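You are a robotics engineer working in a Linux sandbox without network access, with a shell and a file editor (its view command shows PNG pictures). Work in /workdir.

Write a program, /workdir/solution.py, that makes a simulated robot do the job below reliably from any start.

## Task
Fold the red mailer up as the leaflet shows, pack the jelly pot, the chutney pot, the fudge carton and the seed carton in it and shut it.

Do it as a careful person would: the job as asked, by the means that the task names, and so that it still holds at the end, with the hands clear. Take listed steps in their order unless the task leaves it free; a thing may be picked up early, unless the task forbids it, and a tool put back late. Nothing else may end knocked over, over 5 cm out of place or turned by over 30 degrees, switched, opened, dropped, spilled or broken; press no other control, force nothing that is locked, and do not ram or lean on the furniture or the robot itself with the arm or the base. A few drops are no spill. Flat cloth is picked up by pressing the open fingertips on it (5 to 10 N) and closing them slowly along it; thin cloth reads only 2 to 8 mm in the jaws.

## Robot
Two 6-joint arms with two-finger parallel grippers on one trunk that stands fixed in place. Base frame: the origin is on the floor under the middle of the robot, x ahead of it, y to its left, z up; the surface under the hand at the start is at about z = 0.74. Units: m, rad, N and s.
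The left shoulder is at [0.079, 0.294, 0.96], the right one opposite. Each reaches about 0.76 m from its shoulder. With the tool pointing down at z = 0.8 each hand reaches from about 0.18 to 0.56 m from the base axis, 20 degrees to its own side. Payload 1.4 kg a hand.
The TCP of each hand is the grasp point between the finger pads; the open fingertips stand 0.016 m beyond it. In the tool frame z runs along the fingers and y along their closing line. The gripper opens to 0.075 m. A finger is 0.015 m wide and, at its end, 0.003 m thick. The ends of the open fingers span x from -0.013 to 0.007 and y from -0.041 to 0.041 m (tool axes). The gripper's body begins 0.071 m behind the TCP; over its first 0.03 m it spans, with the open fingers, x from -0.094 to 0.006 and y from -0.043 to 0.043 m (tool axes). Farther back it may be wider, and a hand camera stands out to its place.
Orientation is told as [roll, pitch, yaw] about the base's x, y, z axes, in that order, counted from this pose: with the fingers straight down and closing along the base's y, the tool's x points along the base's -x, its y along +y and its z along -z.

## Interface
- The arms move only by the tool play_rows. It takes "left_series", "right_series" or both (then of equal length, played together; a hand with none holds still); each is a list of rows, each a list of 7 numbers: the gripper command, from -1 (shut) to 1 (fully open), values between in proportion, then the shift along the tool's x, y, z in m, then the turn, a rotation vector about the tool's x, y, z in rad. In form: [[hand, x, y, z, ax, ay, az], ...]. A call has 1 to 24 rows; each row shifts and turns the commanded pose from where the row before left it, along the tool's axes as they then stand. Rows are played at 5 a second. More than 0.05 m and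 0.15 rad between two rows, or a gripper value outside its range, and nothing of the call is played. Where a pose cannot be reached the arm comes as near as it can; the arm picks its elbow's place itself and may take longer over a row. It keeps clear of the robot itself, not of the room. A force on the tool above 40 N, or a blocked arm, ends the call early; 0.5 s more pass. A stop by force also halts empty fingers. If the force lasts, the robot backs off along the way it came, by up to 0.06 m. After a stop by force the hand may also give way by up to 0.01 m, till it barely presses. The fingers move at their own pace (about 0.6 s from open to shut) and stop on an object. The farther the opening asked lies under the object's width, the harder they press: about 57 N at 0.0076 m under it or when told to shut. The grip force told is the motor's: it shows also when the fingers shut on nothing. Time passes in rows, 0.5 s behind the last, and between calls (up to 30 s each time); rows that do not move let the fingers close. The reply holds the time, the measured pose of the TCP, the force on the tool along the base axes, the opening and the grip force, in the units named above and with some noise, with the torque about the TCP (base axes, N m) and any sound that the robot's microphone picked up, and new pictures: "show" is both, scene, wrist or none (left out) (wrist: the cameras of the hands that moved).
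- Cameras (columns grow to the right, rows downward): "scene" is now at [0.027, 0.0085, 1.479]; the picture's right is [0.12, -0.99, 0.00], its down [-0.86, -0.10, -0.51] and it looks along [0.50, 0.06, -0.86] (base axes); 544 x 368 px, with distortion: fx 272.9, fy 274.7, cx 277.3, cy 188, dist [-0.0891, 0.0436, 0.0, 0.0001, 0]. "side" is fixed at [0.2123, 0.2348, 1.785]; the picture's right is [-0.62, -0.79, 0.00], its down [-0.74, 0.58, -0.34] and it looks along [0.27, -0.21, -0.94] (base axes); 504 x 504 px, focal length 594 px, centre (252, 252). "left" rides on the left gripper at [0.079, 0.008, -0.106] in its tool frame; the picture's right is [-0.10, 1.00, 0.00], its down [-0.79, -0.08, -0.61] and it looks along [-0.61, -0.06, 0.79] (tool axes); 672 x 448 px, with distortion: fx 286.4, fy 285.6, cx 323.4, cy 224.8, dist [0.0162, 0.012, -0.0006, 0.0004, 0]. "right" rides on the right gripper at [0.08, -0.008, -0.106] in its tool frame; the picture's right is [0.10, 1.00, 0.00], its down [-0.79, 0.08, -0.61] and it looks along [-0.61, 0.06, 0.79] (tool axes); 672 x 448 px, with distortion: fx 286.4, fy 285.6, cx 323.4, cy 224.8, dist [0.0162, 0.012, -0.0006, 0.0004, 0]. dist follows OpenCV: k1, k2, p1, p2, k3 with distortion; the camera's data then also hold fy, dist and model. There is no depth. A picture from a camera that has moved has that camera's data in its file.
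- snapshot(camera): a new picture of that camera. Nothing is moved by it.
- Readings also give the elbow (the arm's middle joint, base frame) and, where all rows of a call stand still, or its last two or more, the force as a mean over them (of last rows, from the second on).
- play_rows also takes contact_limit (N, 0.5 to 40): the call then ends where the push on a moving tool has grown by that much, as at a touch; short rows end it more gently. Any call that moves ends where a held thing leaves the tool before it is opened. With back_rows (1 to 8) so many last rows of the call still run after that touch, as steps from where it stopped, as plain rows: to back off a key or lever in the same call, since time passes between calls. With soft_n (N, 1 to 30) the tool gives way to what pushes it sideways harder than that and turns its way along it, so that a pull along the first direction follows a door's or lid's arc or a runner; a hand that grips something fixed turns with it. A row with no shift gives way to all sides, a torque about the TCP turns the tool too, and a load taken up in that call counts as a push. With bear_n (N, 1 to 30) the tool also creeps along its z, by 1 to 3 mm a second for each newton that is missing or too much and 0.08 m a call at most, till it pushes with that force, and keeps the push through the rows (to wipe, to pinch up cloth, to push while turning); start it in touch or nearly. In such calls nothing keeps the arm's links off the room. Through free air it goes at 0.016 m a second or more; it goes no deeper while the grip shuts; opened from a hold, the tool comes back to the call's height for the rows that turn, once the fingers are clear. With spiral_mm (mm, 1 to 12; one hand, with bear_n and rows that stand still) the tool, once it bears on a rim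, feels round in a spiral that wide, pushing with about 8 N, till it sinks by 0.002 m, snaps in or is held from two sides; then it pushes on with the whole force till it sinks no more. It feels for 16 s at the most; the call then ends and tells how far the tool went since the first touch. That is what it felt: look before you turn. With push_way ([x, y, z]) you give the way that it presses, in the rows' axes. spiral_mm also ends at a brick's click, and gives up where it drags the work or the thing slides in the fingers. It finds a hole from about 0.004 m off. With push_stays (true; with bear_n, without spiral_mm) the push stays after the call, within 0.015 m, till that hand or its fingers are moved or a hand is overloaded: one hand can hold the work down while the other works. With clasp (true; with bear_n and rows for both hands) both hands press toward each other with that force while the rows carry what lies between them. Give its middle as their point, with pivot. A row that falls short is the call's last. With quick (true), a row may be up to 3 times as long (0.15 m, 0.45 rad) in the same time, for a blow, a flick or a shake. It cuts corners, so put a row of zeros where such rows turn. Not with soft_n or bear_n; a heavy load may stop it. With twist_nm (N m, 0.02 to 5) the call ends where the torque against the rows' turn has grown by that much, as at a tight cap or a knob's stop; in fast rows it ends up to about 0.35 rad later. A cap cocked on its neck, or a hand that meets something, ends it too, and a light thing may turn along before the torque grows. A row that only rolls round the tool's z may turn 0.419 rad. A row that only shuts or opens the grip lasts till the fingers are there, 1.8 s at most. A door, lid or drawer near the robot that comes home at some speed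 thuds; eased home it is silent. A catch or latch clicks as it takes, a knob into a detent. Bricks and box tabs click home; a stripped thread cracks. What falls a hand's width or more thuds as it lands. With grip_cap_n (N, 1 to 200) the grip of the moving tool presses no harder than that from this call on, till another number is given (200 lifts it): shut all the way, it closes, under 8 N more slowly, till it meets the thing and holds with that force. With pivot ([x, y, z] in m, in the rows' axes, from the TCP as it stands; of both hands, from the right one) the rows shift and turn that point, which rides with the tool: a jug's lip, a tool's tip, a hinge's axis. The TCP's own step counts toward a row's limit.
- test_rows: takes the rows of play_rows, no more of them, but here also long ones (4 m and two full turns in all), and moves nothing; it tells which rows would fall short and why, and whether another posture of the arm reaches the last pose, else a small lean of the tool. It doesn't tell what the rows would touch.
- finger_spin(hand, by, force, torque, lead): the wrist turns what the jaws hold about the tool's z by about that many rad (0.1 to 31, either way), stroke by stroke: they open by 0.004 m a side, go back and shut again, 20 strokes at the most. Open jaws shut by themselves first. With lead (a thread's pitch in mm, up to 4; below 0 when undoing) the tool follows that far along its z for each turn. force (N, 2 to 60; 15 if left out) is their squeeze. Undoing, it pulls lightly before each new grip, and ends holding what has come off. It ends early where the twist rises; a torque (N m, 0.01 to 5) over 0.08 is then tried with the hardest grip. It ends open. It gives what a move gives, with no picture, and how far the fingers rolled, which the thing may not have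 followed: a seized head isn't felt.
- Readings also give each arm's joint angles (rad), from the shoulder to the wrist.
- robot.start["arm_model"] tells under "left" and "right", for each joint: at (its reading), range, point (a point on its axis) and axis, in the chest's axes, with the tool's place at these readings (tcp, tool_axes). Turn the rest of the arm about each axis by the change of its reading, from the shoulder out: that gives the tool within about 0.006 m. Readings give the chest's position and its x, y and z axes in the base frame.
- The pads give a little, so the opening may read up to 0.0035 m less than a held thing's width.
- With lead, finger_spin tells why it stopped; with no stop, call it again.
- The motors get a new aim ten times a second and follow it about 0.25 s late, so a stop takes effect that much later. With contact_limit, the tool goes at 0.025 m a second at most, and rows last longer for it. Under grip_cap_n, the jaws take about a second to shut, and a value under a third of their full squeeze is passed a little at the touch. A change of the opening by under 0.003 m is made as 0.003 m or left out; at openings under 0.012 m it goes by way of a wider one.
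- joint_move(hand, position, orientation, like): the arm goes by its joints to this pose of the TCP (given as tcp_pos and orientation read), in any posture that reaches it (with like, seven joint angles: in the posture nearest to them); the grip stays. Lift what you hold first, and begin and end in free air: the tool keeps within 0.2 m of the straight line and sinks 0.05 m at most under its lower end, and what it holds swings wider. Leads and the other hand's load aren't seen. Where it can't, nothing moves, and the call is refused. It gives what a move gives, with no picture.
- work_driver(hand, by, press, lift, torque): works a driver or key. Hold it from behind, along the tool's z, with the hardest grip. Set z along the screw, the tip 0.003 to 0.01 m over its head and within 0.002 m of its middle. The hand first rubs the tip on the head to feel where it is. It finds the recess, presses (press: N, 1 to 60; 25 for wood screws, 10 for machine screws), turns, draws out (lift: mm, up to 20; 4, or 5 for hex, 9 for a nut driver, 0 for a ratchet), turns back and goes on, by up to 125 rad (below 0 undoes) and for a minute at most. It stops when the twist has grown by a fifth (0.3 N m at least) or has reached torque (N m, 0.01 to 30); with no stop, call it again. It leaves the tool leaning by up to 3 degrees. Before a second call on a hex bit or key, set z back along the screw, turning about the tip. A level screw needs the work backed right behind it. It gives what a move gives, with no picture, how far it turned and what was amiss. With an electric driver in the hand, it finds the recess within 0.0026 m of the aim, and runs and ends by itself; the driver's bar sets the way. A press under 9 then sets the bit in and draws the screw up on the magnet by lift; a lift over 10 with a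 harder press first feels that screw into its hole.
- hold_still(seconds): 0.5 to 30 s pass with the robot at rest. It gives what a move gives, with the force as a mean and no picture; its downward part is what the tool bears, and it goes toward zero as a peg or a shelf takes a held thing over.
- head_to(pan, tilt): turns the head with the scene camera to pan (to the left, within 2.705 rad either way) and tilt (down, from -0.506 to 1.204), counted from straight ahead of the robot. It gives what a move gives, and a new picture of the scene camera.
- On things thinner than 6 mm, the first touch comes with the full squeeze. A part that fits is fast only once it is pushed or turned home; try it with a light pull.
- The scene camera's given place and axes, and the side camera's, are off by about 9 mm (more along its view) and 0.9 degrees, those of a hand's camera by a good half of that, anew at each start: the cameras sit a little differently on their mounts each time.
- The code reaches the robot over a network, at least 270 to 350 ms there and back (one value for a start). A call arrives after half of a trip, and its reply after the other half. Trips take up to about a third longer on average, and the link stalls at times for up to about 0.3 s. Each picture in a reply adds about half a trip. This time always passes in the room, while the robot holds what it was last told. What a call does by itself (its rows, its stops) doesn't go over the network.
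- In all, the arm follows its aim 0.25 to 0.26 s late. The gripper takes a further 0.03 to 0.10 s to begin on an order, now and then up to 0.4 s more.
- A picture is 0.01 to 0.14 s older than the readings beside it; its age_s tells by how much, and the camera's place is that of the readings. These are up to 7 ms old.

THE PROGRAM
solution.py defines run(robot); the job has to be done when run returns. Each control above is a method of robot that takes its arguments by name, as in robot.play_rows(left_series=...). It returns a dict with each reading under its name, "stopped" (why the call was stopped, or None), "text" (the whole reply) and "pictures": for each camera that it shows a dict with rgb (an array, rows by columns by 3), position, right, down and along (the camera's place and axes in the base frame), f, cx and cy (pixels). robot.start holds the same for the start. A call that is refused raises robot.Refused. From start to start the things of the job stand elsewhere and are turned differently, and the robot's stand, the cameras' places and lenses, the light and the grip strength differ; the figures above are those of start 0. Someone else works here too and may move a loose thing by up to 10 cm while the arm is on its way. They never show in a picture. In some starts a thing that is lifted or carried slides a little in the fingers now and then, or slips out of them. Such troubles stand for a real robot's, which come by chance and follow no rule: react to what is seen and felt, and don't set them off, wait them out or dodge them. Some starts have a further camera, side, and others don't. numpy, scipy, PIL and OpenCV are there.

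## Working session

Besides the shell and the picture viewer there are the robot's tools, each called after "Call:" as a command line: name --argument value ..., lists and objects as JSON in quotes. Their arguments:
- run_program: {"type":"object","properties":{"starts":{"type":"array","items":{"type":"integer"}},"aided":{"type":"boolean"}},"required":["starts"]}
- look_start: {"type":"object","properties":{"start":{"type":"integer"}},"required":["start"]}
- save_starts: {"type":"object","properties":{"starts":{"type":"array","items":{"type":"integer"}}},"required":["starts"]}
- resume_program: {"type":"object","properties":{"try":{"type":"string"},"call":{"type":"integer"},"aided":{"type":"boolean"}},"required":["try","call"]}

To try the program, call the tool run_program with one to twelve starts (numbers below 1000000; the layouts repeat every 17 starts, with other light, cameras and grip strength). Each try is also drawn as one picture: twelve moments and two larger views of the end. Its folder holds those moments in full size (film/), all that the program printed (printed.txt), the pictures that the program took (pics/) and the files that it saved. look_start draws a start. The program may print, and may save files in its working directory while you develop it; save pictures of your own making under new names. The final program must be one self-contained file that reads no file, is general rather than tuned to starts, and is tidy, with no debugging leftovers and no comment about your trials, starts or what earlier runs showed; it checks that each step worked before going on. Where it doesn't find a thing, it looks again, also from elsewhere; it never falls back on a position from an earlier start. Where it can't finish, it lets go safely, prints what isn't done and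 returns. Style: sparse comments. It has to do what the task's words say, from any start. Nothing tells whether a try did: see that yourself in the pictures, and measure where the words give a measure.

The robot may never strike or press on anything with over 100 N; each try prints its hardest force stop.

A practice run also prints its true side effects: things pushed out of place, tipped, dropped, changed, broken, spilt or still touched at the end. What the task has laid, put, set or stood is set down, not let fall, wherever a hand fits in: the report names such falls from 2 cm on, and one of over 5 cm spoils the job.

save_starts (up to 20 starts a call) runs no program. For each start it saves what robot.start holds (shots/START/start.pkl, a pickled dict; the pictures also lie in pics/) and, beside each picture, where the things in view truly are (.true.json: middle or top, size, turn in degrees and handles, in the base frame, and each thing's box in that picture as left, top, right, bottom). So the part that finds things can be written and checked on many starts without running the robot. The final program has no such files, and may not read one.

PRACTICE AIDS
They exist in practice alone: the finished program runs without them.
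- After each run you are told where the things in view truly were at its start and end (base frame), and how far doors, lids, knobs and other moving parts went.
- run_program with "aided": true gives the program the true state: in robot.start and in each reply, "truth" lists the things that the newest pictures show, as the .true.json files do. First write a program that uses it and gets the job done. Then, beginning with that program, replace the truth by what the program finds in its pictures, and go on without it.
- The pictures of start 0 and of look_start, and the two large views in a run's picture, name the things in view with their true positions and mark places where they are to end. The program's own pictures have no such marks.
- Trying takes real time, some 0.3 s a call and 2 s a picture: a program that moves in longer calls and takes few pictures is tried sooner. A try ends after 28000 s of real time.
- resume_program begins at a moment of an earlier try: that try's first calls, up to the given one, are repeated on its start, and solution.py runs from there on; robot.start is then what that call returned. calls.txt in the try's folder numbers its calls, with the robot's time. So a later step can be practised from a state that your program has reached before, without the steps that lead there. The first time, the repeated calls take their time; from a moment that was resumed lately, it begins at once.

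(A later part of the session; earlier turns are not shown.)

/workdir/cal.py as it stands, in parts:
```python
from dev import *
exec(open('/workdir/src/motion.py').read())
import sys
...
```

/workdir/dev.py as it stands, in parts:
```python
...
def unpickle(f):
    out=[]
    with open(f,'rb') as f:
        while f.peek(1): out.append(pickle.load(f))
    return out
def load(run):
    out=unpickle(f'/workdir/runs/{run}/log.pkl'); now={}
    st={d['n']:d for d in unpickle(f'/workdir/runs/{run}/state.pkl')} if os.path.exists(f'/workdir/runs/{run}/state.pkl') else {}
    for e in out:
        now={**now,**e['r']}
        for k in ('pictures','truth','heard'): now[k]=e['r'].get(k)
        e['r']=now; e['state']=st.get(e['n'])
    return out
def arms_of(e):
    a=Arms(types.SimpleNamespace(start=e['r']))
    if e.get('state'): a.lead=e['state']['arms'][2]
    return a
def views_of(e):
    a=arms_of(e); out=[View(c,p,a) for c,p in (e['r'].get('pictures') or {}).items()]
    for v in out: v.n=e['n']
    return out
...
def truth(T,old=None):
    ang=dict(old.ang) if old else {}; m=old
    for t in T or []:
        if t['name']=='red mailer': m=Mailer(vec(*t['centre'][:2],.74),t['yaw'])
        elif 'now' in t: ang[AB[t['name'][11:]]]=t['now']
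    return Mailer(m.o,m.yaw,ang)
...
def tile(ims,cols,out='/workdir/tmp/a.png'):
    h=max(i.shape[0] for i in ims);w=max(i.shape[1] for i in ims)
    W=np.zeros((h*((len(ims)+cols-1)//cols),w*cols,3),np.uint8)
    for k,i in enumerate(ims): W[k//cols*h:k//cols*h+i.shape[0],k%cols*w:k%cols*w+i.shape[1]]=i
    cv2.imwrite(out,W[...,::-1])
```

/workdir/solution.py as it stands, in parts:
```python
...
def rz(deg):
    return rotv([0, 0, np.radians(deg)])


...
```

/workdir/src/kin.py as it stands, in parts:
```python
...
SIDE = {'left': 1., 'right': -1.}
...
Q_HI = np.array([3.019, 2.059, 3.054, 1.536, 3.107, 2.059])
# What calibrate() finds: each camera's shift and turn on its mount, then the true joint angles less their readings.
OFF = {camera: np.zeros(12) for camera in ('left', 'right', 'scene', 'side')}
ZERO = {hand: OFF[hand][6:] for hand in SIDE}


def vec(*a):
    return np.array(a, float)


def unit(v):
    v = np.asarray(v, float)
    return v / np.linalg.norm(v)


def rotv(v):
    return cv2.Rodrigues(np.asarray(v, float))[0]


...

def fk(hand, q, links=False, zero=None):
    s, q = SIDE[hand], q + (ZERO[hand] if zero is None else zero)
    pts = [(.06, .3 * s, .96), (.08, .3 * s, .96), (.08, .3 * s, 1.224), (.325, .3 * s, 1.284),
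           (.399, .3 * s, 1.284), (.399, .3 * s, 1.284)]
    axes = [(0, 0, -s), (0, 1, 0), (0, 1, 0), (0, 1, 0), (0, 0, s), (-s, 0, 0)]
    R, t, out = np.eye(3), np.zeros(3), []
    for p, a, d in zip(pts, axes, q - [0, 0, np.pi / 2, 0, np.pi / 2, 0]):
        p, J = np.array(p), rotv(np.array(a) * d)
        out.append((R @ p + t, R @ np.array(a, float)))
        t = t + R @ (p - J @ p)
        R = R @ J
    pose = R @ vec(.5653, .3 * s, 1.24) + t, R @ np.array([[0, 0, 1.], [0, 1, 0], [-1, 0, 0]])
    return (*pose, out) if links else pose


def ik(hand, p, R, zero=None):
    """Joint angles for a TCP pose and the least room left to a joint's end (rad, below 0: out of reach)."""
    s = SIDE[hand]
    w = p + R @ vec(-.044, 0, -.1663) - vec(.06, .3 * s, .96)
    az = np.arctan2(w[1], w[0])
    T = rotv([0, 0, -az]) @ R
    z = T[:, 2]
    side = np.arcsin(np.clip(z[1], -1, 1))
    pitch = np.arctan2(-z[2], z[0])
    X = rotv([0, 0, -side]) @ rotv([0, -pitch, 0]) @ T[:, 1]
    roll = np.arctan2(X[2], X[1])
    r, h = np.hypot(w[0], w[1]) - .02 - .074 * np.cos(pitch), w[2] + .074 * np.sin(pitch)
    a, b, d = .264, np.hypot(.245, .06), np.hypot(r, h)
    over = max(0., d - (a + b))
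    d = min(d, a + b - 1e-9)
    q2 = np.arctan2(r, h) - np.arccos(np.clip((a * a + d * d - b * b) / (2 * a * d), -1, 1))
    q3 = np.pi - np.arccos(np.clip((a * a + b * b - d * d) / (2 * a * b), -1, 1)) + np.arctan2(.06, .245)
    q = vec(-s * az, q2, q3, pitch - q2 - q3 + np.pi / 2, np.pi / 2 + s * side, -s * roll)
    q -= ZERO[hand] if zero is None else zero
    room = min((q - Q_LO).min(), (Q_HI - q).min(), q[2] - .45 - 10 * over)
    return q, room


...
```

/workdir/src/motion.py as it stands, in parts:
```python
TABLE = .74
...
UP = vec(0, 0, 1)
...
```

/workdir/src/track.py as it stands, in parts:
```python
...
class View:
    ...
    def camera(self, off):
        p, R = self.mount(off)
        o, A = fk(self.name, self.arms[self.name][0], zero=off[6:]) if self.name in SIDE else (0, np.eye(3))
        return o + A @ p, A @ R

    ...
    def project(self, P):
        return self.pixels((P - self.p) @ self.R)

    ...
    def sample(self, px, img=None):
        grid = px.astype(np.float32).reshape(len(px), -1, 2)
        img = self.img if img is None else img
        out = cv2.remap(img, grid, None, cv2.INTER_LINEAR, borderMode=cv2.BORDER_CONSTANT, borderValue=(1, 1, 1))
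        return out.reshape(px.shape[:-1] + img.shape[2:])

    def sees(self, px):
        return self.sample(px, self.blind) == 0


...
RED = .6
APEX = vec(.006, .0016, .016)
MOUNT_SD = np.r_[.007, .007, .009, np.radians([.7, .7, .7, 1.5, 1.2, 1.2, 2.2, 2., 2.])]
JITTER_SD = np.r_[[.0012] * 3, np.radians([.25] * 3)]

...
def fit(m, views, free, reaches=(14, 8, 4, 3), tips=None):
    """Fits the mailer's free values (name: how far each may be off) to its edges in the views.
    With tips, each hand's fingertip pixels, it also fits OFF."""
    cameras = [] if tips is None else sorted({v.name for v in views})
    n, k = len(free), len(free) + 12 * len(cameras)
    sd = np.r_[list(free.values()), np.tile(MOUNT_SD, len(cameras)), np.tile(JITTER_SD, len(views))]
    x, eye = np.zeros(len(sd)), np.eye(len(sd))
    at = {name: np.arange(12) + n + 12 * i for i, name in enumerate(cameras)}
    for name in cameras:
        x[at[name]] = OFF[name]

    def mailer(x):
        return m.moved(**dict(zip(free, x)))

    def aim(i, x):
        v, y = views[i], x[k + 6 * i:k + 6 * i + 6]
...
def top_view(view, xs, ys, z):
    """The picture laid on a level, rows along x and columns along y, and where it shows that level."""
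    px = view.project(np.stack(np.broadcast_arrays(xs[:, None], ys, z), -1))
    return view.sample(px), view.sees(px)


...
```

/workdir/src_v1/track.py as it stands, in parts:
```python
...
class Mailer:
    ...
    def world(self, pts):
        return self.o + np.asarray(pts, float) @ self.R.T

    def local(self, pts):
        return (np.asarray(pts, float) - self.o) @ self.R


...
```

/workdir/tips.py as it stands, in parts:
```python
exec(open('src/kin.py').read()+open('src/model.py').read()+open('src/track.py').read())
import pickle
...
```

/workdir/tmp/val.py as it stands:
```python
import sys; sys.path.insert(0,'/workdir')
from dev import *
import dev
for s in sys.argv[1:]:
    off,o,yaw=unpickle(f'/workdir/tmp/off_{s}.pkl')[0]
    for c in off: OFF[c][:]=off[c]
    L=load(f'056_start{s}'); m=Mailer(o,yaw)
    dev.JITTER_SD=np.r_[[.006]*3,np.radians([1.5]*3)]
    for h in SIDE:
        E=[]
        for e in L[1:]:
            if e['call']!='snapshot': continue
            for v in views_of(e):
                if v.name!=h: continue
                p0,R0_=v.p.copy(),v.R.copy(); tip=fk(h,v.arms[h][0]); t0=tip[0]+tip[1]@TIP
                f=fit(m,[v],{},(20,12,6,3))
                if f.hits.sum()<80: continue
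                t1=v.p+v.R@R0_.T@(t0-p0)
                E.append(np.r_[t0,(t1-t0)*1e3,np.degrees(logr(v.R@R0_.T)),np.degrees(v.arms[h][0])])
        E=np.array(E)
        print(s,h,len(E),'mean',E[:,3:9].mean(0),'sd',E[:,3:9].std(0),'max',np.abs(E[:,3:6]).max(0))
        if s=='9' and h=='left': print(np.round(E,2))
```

```bash
cd /workdir && python3 - <<'E'
s=open('src/kin.py').read()
s=s.replace("""# What calibrate() finds: each camera's shift and turn on its mount, then the true joint angles less their readings.
OFF = {camera: np.zeros(12) for camera in ('left', 'right', 'scene', 'side')}
ZERO = {hand: OFF[hand][6:] for hand in SIDE}
""","""# What the calibration finds: each camera's shift and turn on its mount, then its arm's errors (see fk).
OFF = {camera: np.zeros(18) for camera in ('left', 'right', 'scene', 'side')}
AS_TOLD = np.zeros(18)
""")
s=s.replace("""def fk(hand, q, links=False, zero=None):
    s, q = SIDE[hand], q + (ZERO[hand] if zero is None else zero)
""","""def arm_errors(hand, off):
    \"\"\"The true joint angles less their readings, and the turn and shift of the whole arm.\"\"\"
    off = OFF[hand] if off is None else off
    foot, R = vec(.06, .3 * SIDE[hand], .96), rotv(off[15:])
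    return off[6:12], R, foot - R @ foot + off[12:15]


def fk(hand, q, links=False, off=None):
    s, (zero, R, t), out = SIDE[hand], arm_errors(hand, off), []
""")
s=s.replace("""    R, t, out = np.eye(3), np.zeros(3), []
    for p, a, d in zip(pts, axes, q - [0,""","""    for p, a, d in zip(pts, axes, q + zero - [0,""")
s=s.replace("def ik(hand, p, R, zero=None):","def ik(hand, p, R, off=None):")
s=s.replace("""    s = SIDE[hand]
    w = p + R""","""    s, (zero, A, t) = SIDE[hand], arm_errors(hand, off)
    p, R = A.T @ (p - t), A.T @ R
    w = p + R""")
s=s.replace("""-s * roll)
    q -= ZERO[hand] if zero is None else zero
""","""-s * roll) - zero
""")
open('src/kin.py','w').write(s)
s=open('src/motion.py').read()
s=s.replace('zero=0','off=AS_TOLD'); open('src/motion.py','w').write(s)
s=open('src/track.py').read()
s=s.replace('zero=off[6:]','off=off').replace('12 * len(cameras)','18 * len(cameras)').replace('np.arange(12) + n + 12 * i','np.arange(18) + n + 18 * i')
s=s.replace("MOUNT_SD = np.r_[.007, .007, .009, np.radians([.7, .7, .7, 1.5, 1.2, 1.2, 2.2, 2., 2.])]","OFF_SD = np.r_[.007, .007, .009, np.radians([.6, .6, .6, .7, .5, .6, 2, 2, 2.3]), .007, .005, .003, np.radians([.8, .8, .1])]").replace('MOUNT_SD','OFF_SD')
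s=s.replace("JITTER_SD = np.r_[[.0012] * 3, np.radians([.25] * 3)]","JITTER_SD = np.r_[[.0008] * 3, np.radians([.16] * 3)]")
open('src/track.py','w').write(s)
E
sed -i 's/np.degrees(OFF\[c\]\[6:\]) if c in SIDE else .., /np.degrees(OFF[c][6:12]),OFF[c][12:15]*1e3,np.degrees(OFF[c][15:17]), /' tmp/cal3.py
python3 tmp/cal3.py 9 3 115 116 | grep -v side; python3 tmp/val.py 9 3 | grep mean
```

```text
9 coarse [-17.   4.] 0.0 fit [4.84 3.14] -0.03 hits 5403 7881 t 0.1 2.0
    left [-7.84 -0.15  8.24] [-0.43  0.06  0.26] [ 0.47  0.1  -0.08 -4.22  1.71 -1.84] [-14.17  -2.74   2.68] [ 0.07 -0.68] [ 0.73 -0.42 -1.17  0.1 ]
    right [ -1.61 -13.61  14.95] [ 0.05 -0.27 -0.11] [-0.81  0.56  0.28 -0.73 -2.81  0.1 ] [ 1.9   2.06 -0.77] [-0.84 -1.14] [ 0.52 -0.33 -0.69 -0.1 ]
    scene [ 0.67 -5.81 11.36] [ 0.67 -0.03 -0.42] [0. 0. 0. 0. 0. 0.] [0. 0. 0.] [0. 0.] 
    jitter [0.19 0.36 0.21] [0.06 0.05 0.06] worst hit 0.5608108108108109
3 coarse [-10.  12.] 0.0 fit [-4.08 -0.13] 0.43 hits 4653 7278 t 0.1 2.0
    left [-2.58  0.71 10.96] [-0.23 -0.05 -0.03] [-0.21  0.42  0.21  1.14 -0.53  2.31] [-2.08  2.27 -0.45] [ 0.41 -0.63] [ 0.44 -0.59 -0.79  0.39]
    right [ 2.3   0.76 -3.29] [0.25 0.39 0.5 ] [0.37 0.29 0.3  0.43 1.23 1.6 ] [0.69 0.57 0.27] [-0.11 -0.24] [ 1.18  0.2  -0.59 -0.51]
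    scene [  4.58  -5.71 -14.22] [0.08 0.76 0.61] [0. 0. 0. 0. 0. 0.] [0. 0. 0.] [0. 0.] 
    jitter [0.28 0.36 0.19] [0.05 0.04 0.05] worst hit 0.5114503816793893
115 coarse [-14.   3.] 1.0 fit [1.58 1.59] 0.54 hits 4842 7349 t 0.1 2.0
    left [2.49 2.66 3.91] [-0.12 -0.34 -0.33] [-0.51  0.6   0.08  1.42 -0.86  1.43] [ 7.68 -2.26 -0.22] [ 0.22 -0.62] [ 0.02 -0.5  -0.59  0.63]
    right [ 4.96  2.05 -2.03] [ 0.02 -0.21 -0.04] [ 0.39  0.2  -0.13 -2.82  0.39  0.68] [-8.96  1.1   2.19] [-0.52 -0.16] [ 1.1  -0.38 -0.86 -0.43]
    scene [-2.63 -2.6  -3.82] [0.52 0.15 0.02] [0. 0. 0. 0. 0. 0.] [0. 0. 0.] [0. 0.] 
    jitter [0.2  0.3  0.17] [0.05 0.06 0.04] worst hit 0.5116772823779193
116 coarse [  8. -12.] 1.0 fit [ 1.49 -4.05] -0.43 hits 5658 8082 t 0.1 2.0
    left [-3.93  7.34 -2.31] [-0.39 -0.23 -0.32] [0.32 0.29 0.21 0.08 0.29 2.05] [ 4.71 -3.41  0.51] [ 0.7  -0.67] [ 1.12  0.03 -0.93 -0.07]
    right [  2.66   1.83 -13.77] [ 0.2   0.32 -0.31] [ 0.87  0.51  0.34  0.71  2.69 -5.21] [ 2.59  3.6  -1.09] [-1.   -1.13] [ 0.5  -0.36 -1.16  0.13]
    scene [-2.75  5.23 -5.22] [ 0.03 -0.01  0.36] [0. 0. 0. 0. 0. 0.] [0. 0. 0.] [0. 0.] 
    jitter [0.19 0.36 0.19] [0.07 0.05 0.06] worst hit 0.6072423398328691
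9 left 36 mean [ 0.03  4.45 -2.43  0.03  0.13 -0.01] sd [0.51 1.64 1.06 0.19 0.15 0.19] max [1.35 7.36 4.85]
9 right 32 mean [ 0.36 -0.88  0.17 -0.06  0.11  0.04] sd [0.94 1.52 0.93 0.13 0.11 0.18] max [2.35 3.35 2.28]
3 left 27 mean [ 0.5   0.39 -0.58  0.2  -0.09  0.18] sd [0.95 0.7  0.69 0.17 0.19 0.17] max [2.46 1.77 1.64]
3 right 31 mean [-5.06  2.8   0.19 -0.09  0.07 -0.07] sd [1.03 1.39 1.15 0.19 0.19 0.15] max [6.74 5.22 3.47]
```

```bash
cd /workdir && sed -i 's/APEX = vec(.006, .0016, .016)/APEX = vec(.006, .0012, .016)/' src/track.py && python3 tmp/cal3.py 9 3 102 104 106 107 109 114 115 116 | grep coarse
cat > tmp/goods1.py <<'E'
import sys; sys.path.insert(0,'/workdir')
from dev import *
def setup(s):
    off,o,yaw=unpickle(f'/workdir/tmp/off_{s}.pkl')[0]
    for c in off: OFF[c][:]=off[c]
    L=load(f'058_start{s}'); T=truth(L[0]['r']['truth']); m=Mailer(o,yaw); G={}
    for e in L:
        for t in e['r']['truth'] or []:
            if t['name'] in ('jelly pot','chutney pot','fudge carton','seed carton'): G[t['name']]=(m.world(T.local(t['centre'])),t.get('yaw',0))
    return L,m,G,[v for e in L[1:] for v in views_of(e)]
H={'jelly pot':.032,'chutney pot':.032,'fudge carton':.02,'seed carton':.018}
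if __name__=='__main__':
    ims=[]
    for s in '9 3 102 104 106 107 109 114 115 116'.split():
        L,m,G,V=setup(s)
        for n in H:
            c=G[n][0]; g=np.arange(-.05,.05,.0006)
            W=[v for v in V if v.name in SIDE and v.sees(v.project(c[None]+[[0,0,0],[.02,.02,0],[-.02,-.02,0],[.02,-.02,0],[-.02,.02,0]])).all() and (c-v.p)@v.R[:,2]>.05]
            best=max(W,key=lambda v:(v.p-c)[2]/np.linalg.norm(v.p-c)**2) if W else V[0]
            for v in (next(v for v in V if v.name=='scene'),best):
                ims.append(top_view(v,c[0]-g,c[1]-g,TABLE+H[n])[0].astype(np.uint8))
    tile(ims,8)
E
python3 tmp/goods1.py
```

```text
9 coarse [-17.   4.] 0.0 fit [5.11 3.08] -0.03 hits 5395 7895 t 0.1 2.0
3 coarse [-10.  12.] 0.0 fit [-3.94 -0.1 ] 0.43 hits 4671 7275 t 0.1 2.0
102 coarse [-18.  21.] -2.0 fit [ 3.31 -0.07] -0.44 hits 5618 8634 t 0.1 2.0
104 coarse [-6. 19.] 1.0 fit [-3.57 -0.84] -0.08 hits 6039 8460 t 0.1 2.1
106 coarse [  1. -17.] 0.0 fit [ 0.68 -1.49] 0.17 hits 5509 8289 t 0.1 2.0
107 coarse [-2.  6.] 0.0 fit [0.94 7.93] 0.49 hits 5337 7671 t 0.1 2.0
109 coarse [-3. -2.] -2.0 fit [-5.1  -0.06] -0.29 hits 5361 7938 t 0.1 1.9
114 coarse [-12.   1.] 1.0 fit [-1.87 -1.93] -0.41 hits 5320 7349 t 0.1 2.0
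115 coarse [-14.   3.] 1.0 fit [1.82 1.56] 0.54 hits 4844 7366 t 0.1 1.9
116 coarse [  8. -12.] 1.0 fit [ 1.61 -4.01] -0.43 hits 5658 8085 t 0.1 2.0
```

View /workdir/tmp/a.png

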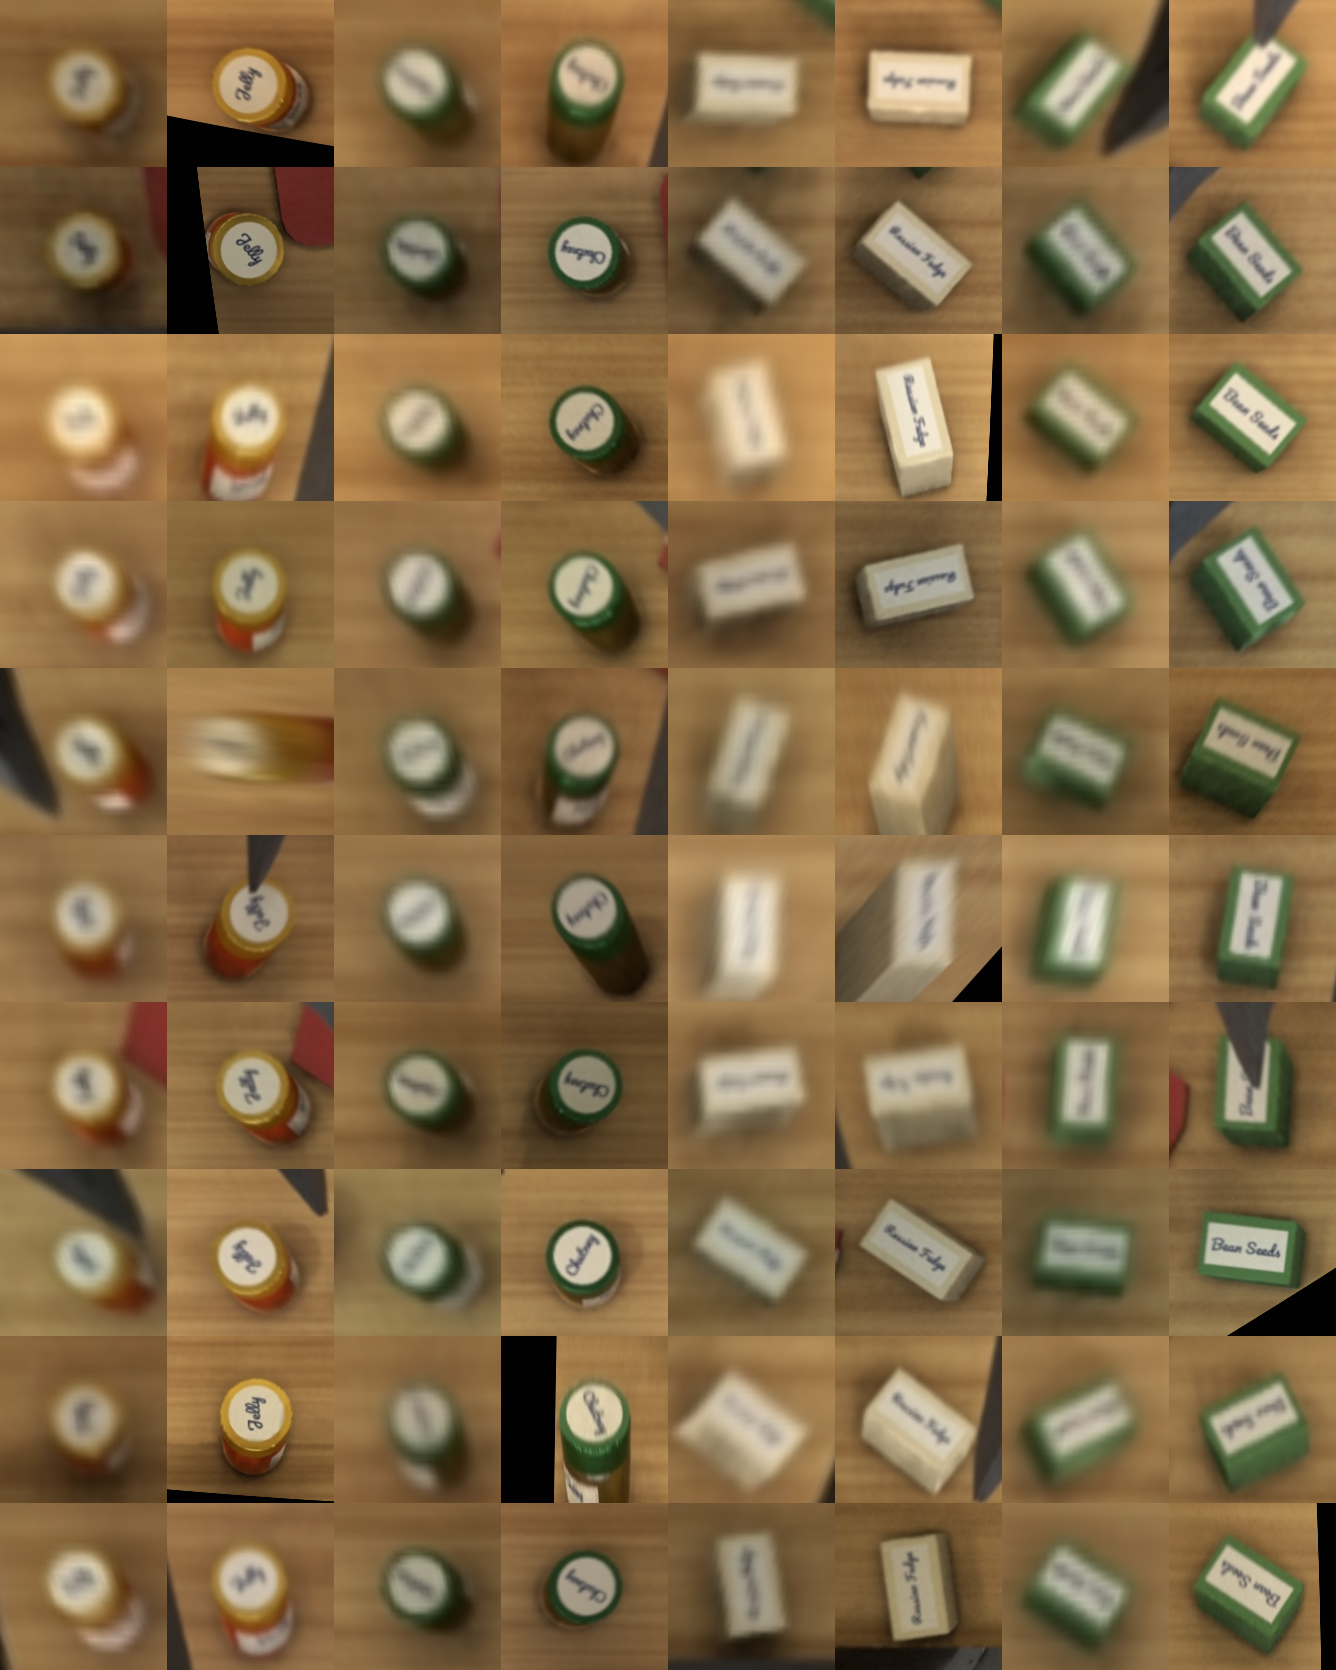

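```bash
cd /workdir && cat > tmp/goods2.py <<'E'
import sys; sys.path.insert(0,'/workdir/tmp'); sys.path.insert(0,'/workdir')
from goods1 import *
def chroma(c): l=np.log(c+6); return np.stack([l[...,0]-l[...,1],l[...,1]-l[...,2],l[...,1]],-1)
S={}
SZ={'jelly pot':(.044,.044),'chutney pot':(.044,.044),'fudge carton':(.06,.034),'seed carton':(.056,.038)}
for s in '9 3 102 104 106 107 109 114 115 116'.split():
    L,m,G,V=setup(s)
    for n in H:
        c,yaw=G[n]; top=vec(*c[:2],TABLE+H[n]); a=np.radians(np.arange(0,360,10)); ring=np.c_[np.cos(a),np.sin(a),0*a]
        for v in V:
            if v.name=='side' or not v.sees(v.project(top+.03*ring)).all() or unit(v.p-top)[2]<.6 or (c-v.p)@v.R[:,2]<.05: continue
            wood=np.median(chroma(v.sample(v.project(vec(*c[:2],TABLE)+.065*ring))),0)
            l,w=SZ[n]; sq=ring/np.abs(ring).max(1,keepdims=True) if l!=w else ring
            pts=dict(label=top+(np.r_[sq*.3,sq*.45,sq*.1]*(l/2,w/2,0))@rz(yaw).T,rim=top+(sq*.88*(l/2,w/2,0))@rz(yaw).T)
            side=top+(sq*(l/2,w/2,0))@rz(yaw).T; face=((side-top)@unit((v.p-top)*(1,1,0)))>.012
            if unit(v.p-top)[2]<.9: pts['side']=side[face]-UP*H[n]*.6
            for k,p in pts.items(): S.setdefault((n,k,v.name=='scene'),[]).append(chroma(v.sample(v.project(p)).mean(0))-wood)
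            S.setdefault(('wood','',v.name=='scene'),[]).append(wood)
for k in sorted(S): print(k,len(S[k]),np.median(S[k],0),np.std(S[k],0))
E
python3 tmp/goods2.py
cat > tmp/table1.py <<'E'
import sys; sys.path.insert(0,'/workdir/tmp'); sys.path.insert(0,'/workdir')
from goods1 import *
ims=[]
for s in '9 3 102 104 106 107 109 114 115 116'.split():
    L,m,G,V=setup(s); v=next(v for v in V if v.name=='scene')
    im,seen=top_view(v,np.arange(1.1,0,-.004),np.arange(.95,-.95,-.004),TABLE); im[~seen]*=.5; ims.append(im.astype(np.uint8))
tile(ims,3)
E
python3 tmp/table1.py
```

```text
('chutney pot', 'label', False) 10 [-0.22 -0.35  0.34] [0.01 0.01 0.07]
('chutney pot', 'label', True) 10 [-0.22 -0.34  0.37] [0.01 0.01 0.04]
('chutney pot', 'rim', False) 10 [-0.43 -0.01 -0.25] [0.14 0.09 0.15]
('chutney pot', 'rim', True) 10 [-0.22 -0.14 -0.08] [0.04 0.05 0.06]
('chutney pot', 'side', False) 7 [ 0.05  0.34 -0.96] [0.07 0.23 0.35]
('chutney pot', 'side', True) 10 [ 0.    0.2  -0.76] [0.07 0.23 0.36]
('fudge carton', 'label', False) 14 [-0.21 -0.36  0.44] [0.01 0.01 0.07]
('fudge carton', 'label', True) 13 [-0.2  -0.35  0.42] [0.01 0.01 0.05]
('fudge carton', 'rim', False) 14 [-0.18 -0.25  0.42] [0.01 0.02 0.06]
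('fudge carton', 'rim', True) 13 [-0.16 -0.26  0.36] [0.01 0.02 0.06]
('fudge carton', 'side', False) 11 [-0.1  -0.15 -0.23] [0.02 0.05 0.2 ]
('fudge carton', 'side', True) 9 [-0.1  -0.13 -0.21] [0.02 0.04 0.18]
('jelly pot', 'label', False) 14 [-0.22 -0.37  0.39] [0.01 0.02 0.06]
('jelly pot', 'label', True) 9 [-0.21 -0.34  0.37] [0.01 0.03 0.06]
('jelly pot', 'rim', False) 14 [-0.06  0.12  0.19] [0.01 0.1  0.07]
('jelly pot', 'rim', True) 9 [-0.08 -0.04  0.19] [0.01 0.07 0.1 ]
('jelly pot', 'side', False) 13 [ 0.21  0.08 -0.72] [0.25 0.24 0.42]
('jelly pot', 'side', True) 7 [-0.03 -0.15 -0.29] [0.11 0.12 0.25]
('seed carton', 'label', False) 19 [-0.21 -0.36  0.38] [0.01 0.01 0.07]
('seed carton', 'label', True) 10 [-0.23 -0.35  0.4 ] [0.01 0.   0.06]
('seed carton', 'rim', False) 19 [-0.4  -0.08  0.02] [0.03 0.03 0.06]
('seed carton', 'rim', True) 10 [-0.28 -0.12  0.03] [0.03 0.01 0.06]
('seed carton', 'side', False) 19 [-0.31  0.02 -0.56] [0.11 0.03 0.15]
('seed carton', 'side', True) 10 [-0.28  0.08 -0.49] [0.07 0.04 0.16]
('wood', '', False) 57 [0.25 0.46 4.69] [0.03 0.04 0.13]
('wood', '', True) 42 [0.25 0.45 4.75] [0.03 0.03 0.17]
```

View /workdir/tmp/a.png

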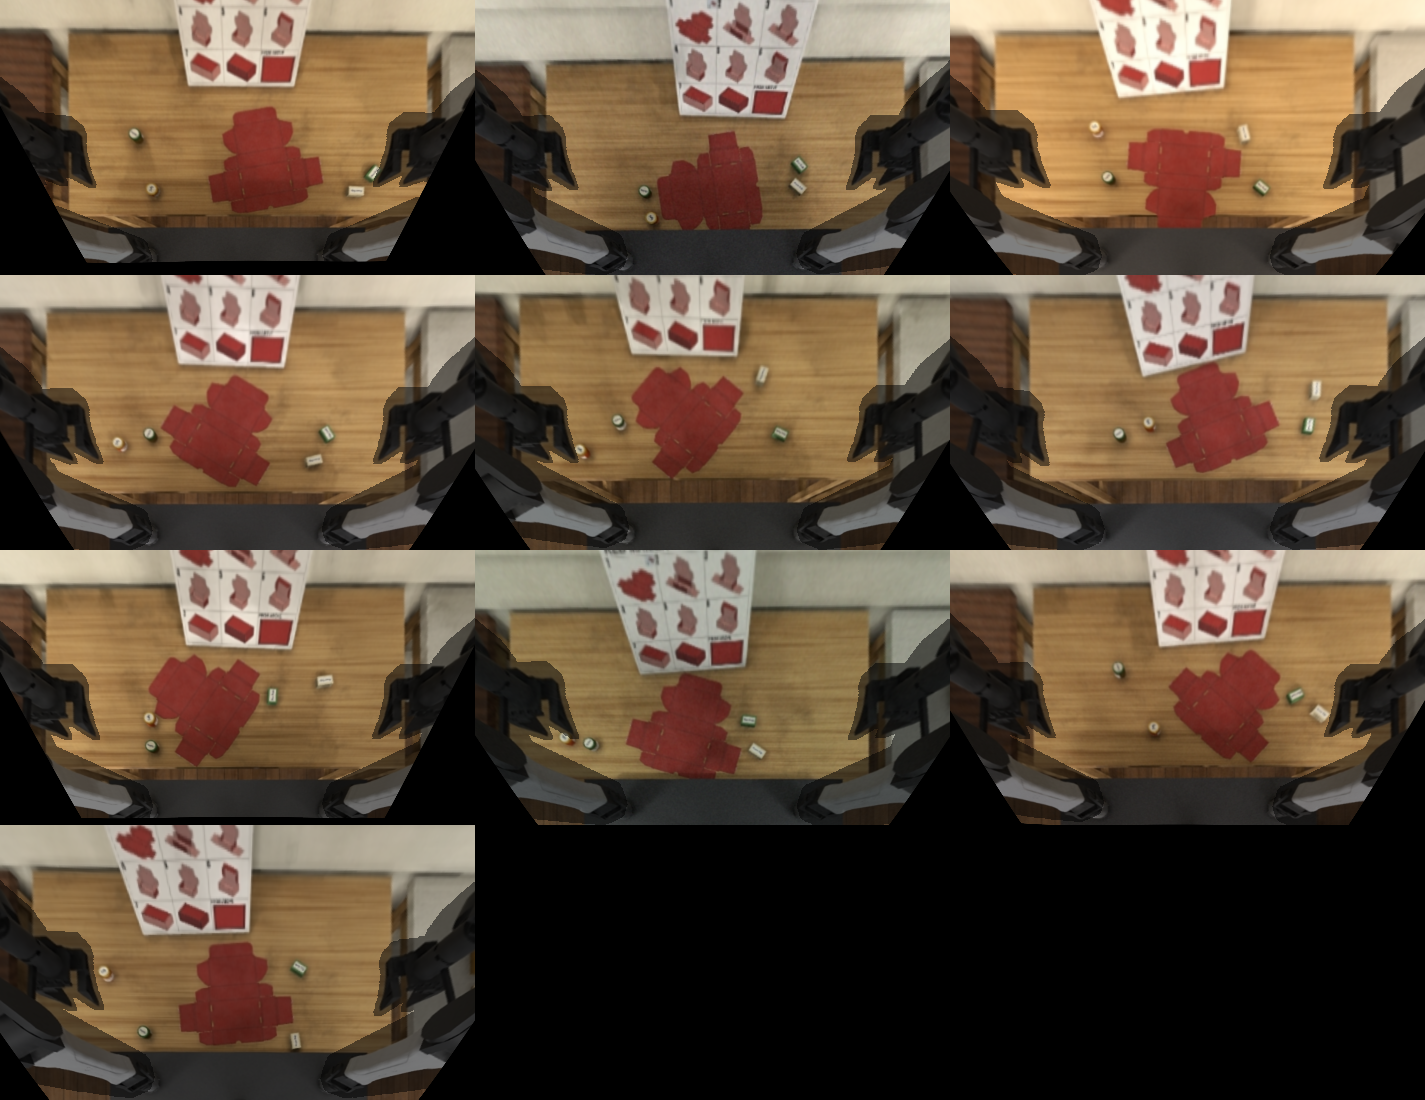

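```bash
cd /workdir && python3 - <<'E'
import json,glob
t=json.load(open('shots/9/pics/000_scene.true.json')) if glob.glob('shots/9/pics/000_scene.true.json') else None
print(glob.glob('shots/9/*'),glob.glob('shots/9/pics/*'))
import pickle
for s in range(17):
    T={}
    for f in glob.glob(f'shots/{s}/pics/*.true.json'):
        d=json.load(open(f)); d=d if isinstance(d,list) else d.get('things',d)
        for t in d: T[t['name']]=t
    if s==0: print([ (k,v) for k,v in T.items() if 'mailer ' not in k][:14])
    print(s,[(k[:5],[round(x,2) for x in T[k]['centre'][:2]],T[k].get('yaw')) for k in ('red mailer','jelly pot','chutney pot','fudge carton','seed carton') if k in T],[(v['centre'],v.get('yaw'),v.get('tilt')) for k,v in T.items() if 'leaf' in k])
E
```

```text
['shots/9/start.pkl', 'shots/9/pics'] ['shots/9/pics/000_scene.png', 'shots/9/pics/000_left.json', 'shots/9/pics/000_left.png', 'shots/9/pics/000_side.true.json', 'shots/9/pics/000_scene.json', 'shots/9/pics/000_scene.true.json', 'shots/9/pics/000_right.true.json', 'shots/9/pics/000_right.png', 'shots/9/pics/000_left.true.json', 'shots/9/pics/000_side.json', 'shots/9/pics/000_right.json', 'shots/9/pics/000_side.png']
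[('red mailer', {'name': 'red mailer', 'centre': [0.458, 0.014, 0.741], 'size': [0.206, 0.118, 0.003], 'yaw': 86.0, 'tilt': 0, 'foot_top_z': [0.74, 0.743], 'box': [118, 150, 286, 224]}), ('jelly pot', {'name': 'jelly pot', 'centre': [0.567, 0.356, 0.756], 'size': [0.044, 0.044, 0.032], 'yaw': -75.0, 'tilt': 0, 'foot_top_z': [0.74, 0.772], 'box': [438, 226, 466, 250]}), ('chutney pot', {'name': 'chutney pot', 'centre': [0.376, 0.307, 0.756], 'size': [0.044, 0.044, 0.032], 'yaw': 141.0, 'tilt': 0, 'foot_top_z': [0.74, 0.772], 'box': [409, 95, 456, 143]}), ('fudge carton', {'name': 'fudge carton', 'centre': [0.553, -0.221, 0.75], 'size': [0.06, 0.034, 0.02], 'yaw': -166.0, 'tilt': 0, 'foot_top_z': [0.74, 0.76], 'box': [64, 232, 116, 269]}), ('seed carton', {'name': 'seed carton', 'centre': [0.343, -0.291, 0.749], 'size': [0.056, 0.038, 0.018], 'yaw': -130.0, 'tilt': 0, 'foot_top_z': [0.74, 0.758]})]
0 [('red m', [0.46, 0.01], 86.0), ('jelly', [0.57, 0.36], -75.0), ('chutn', [0.38, 0.31], 141.0), ('fudge', [0.55, -0.22], -166.0), ('seed ', [0.34, -0.29], -130.0)] []
1 [('red m', [0.37, 0.1], -82.0), ('jelly', [0.34, 0.4], 21.0), ('chutn', [0.58, 0.35], 109.0), ('fudge', [0.35, -0.21], -67.0), ('seed ', [0.47, -0.27], -97.0)] []
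2 [('red m', [0.42, 0.09], -121.0), ('jelly', [0.42, 0.46], -19.0), ('chutn', [0.45, 0.34], 159.0), ('fudge', [0.35, -0.3], 103.0), ('seed ', [0.46, -0.35], 33.0)] []
3 [('red m', [0.35, -0.07], 8.0), ('jelly', [0.23, 0.24], -139.0), ('chutn', [0.33, 0.26], 80.0), ('fudge', [0.35, -0.33], -131.0), ('seed ', [0.44, -0.34], -140.0)] []
4 [('red m', [0.49, 0.06], -40.0), ('jelly', [0.39, 0.51], -126.0), ('chutn', [0.5, 0.37], -58.0), ('fudge', [0.69, -0.19], 161.0), ('seed ', [0.46, -0.27], 65.0)] []
5 [('red m', [0.46, -0.15], -68.0), ('jelly', [0.49, 0.14], 25.0), ('chutn', [0.45, 0.26], 133.0), ('fudge', [0.63, -0.51], 178.0), ('seed ', [0.49, -0.48], 171.0)] []
6 [('red m', [0.37, -0.03], -16.0), ('jelly', [0.27, 0.43], 10.0), ('chutn', [0.57, 0.2], -62.0), ('fudge', [0.55, -0.36], -146.0), ('seed ', [0.36, -0.23], 65.0)] []
7 [('red m', [0.45, 0.08], -34.0), ('jelly', [0.42, 0.34], 16.0), ('chutn', [0.31, 0.33], 78.0), ('fudge', [0.57, -0.34], 98.0), ('seed ', [0.51, -0.14], -3.0)] []
8 [('red m', [0.42, 0.07], -48.0), ('jelly', [0.36, 0.29], -144.0), ('chutn', [0.32, 0.5], 95.0), ('fudge', [0.32, -0.26], -34.0), ('seed ', [0.5, -0.32], -112.0)] []
9 [('red m', [0.38, -0.11], -80.0), ('jelly', [0.33, 0.33], -15.0), ('chutn', [0.54, 0.39], 62.0), ('fudge', [0.33, -0.47], 87.0), ('seed ', [0.4, -0.54], -38.0)] []
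10 [('red m', [0.44, -0.01], 50.0), ('jelly', [0.41, 0.42], 8.0), ('chutn', [0.6, 0.24], -125.0), ('fudge', [0.55, -0.2], -102.0), ('seed ', [0.4, -0.37], 85.0)] []
11 [('red m', [0.34, 0.11], -88.0), ('jelly', [0.25, 0.3], -34.0), ('chutn', [0.57, 0.26], -123.0), ('fudge', [0.34, -0.2], 40.0), ('seed ', [0.3, -0.3], -172.0)] []
12 [('red m', [0.32, 0.12], -105.0), ('jelly', [0.34, 0.57], 47.0), ('chutn', [0.32, 0.48], -28.0), ('fudge', [0.29, -0.17], -124.0), ('seed ', [0.41, -0.14], -97.0)] []
13 [('red m', [0.44, -0.12], -133.0), ('jelly', [0.38, 0.13], 4.0), ('chutn', [0.61, 0.27], -154.0), ('fudge', [0.44, -0.52], -129.0), ('seed ', [0.51, -0.42], 116.0)] []
14 [('red m', [0.34, 0.01], -85.0), ('jelly', [0.49, 0.52], -53.0), ('chutn', [0.26, 0.37], 62.0), ('fudge', [0.23, -0.22], 9.0), ('seed ', [0.52, -0.24], 57.0)] []
15 [('red m', [0.39, -0.04], -124.0), ('jelly', [0.57, 0.28], -89.0), ('chutn', [0.31, 0.29], -172.0), ('fudge', [0.37, -0.45], 143.0), ('seed ', [0.37, -0.29], -180.0)] []
16 [('red m', [0.3, -0.0], -103.0), ('jelly', [0.24, 0.37], -172.0), ('chutn', [0.38, 0.45], -66.0), ('fudge', [0.27, -0.36], 88.0), ('seed ', [0.38, -0.27], 69.0)] []
```

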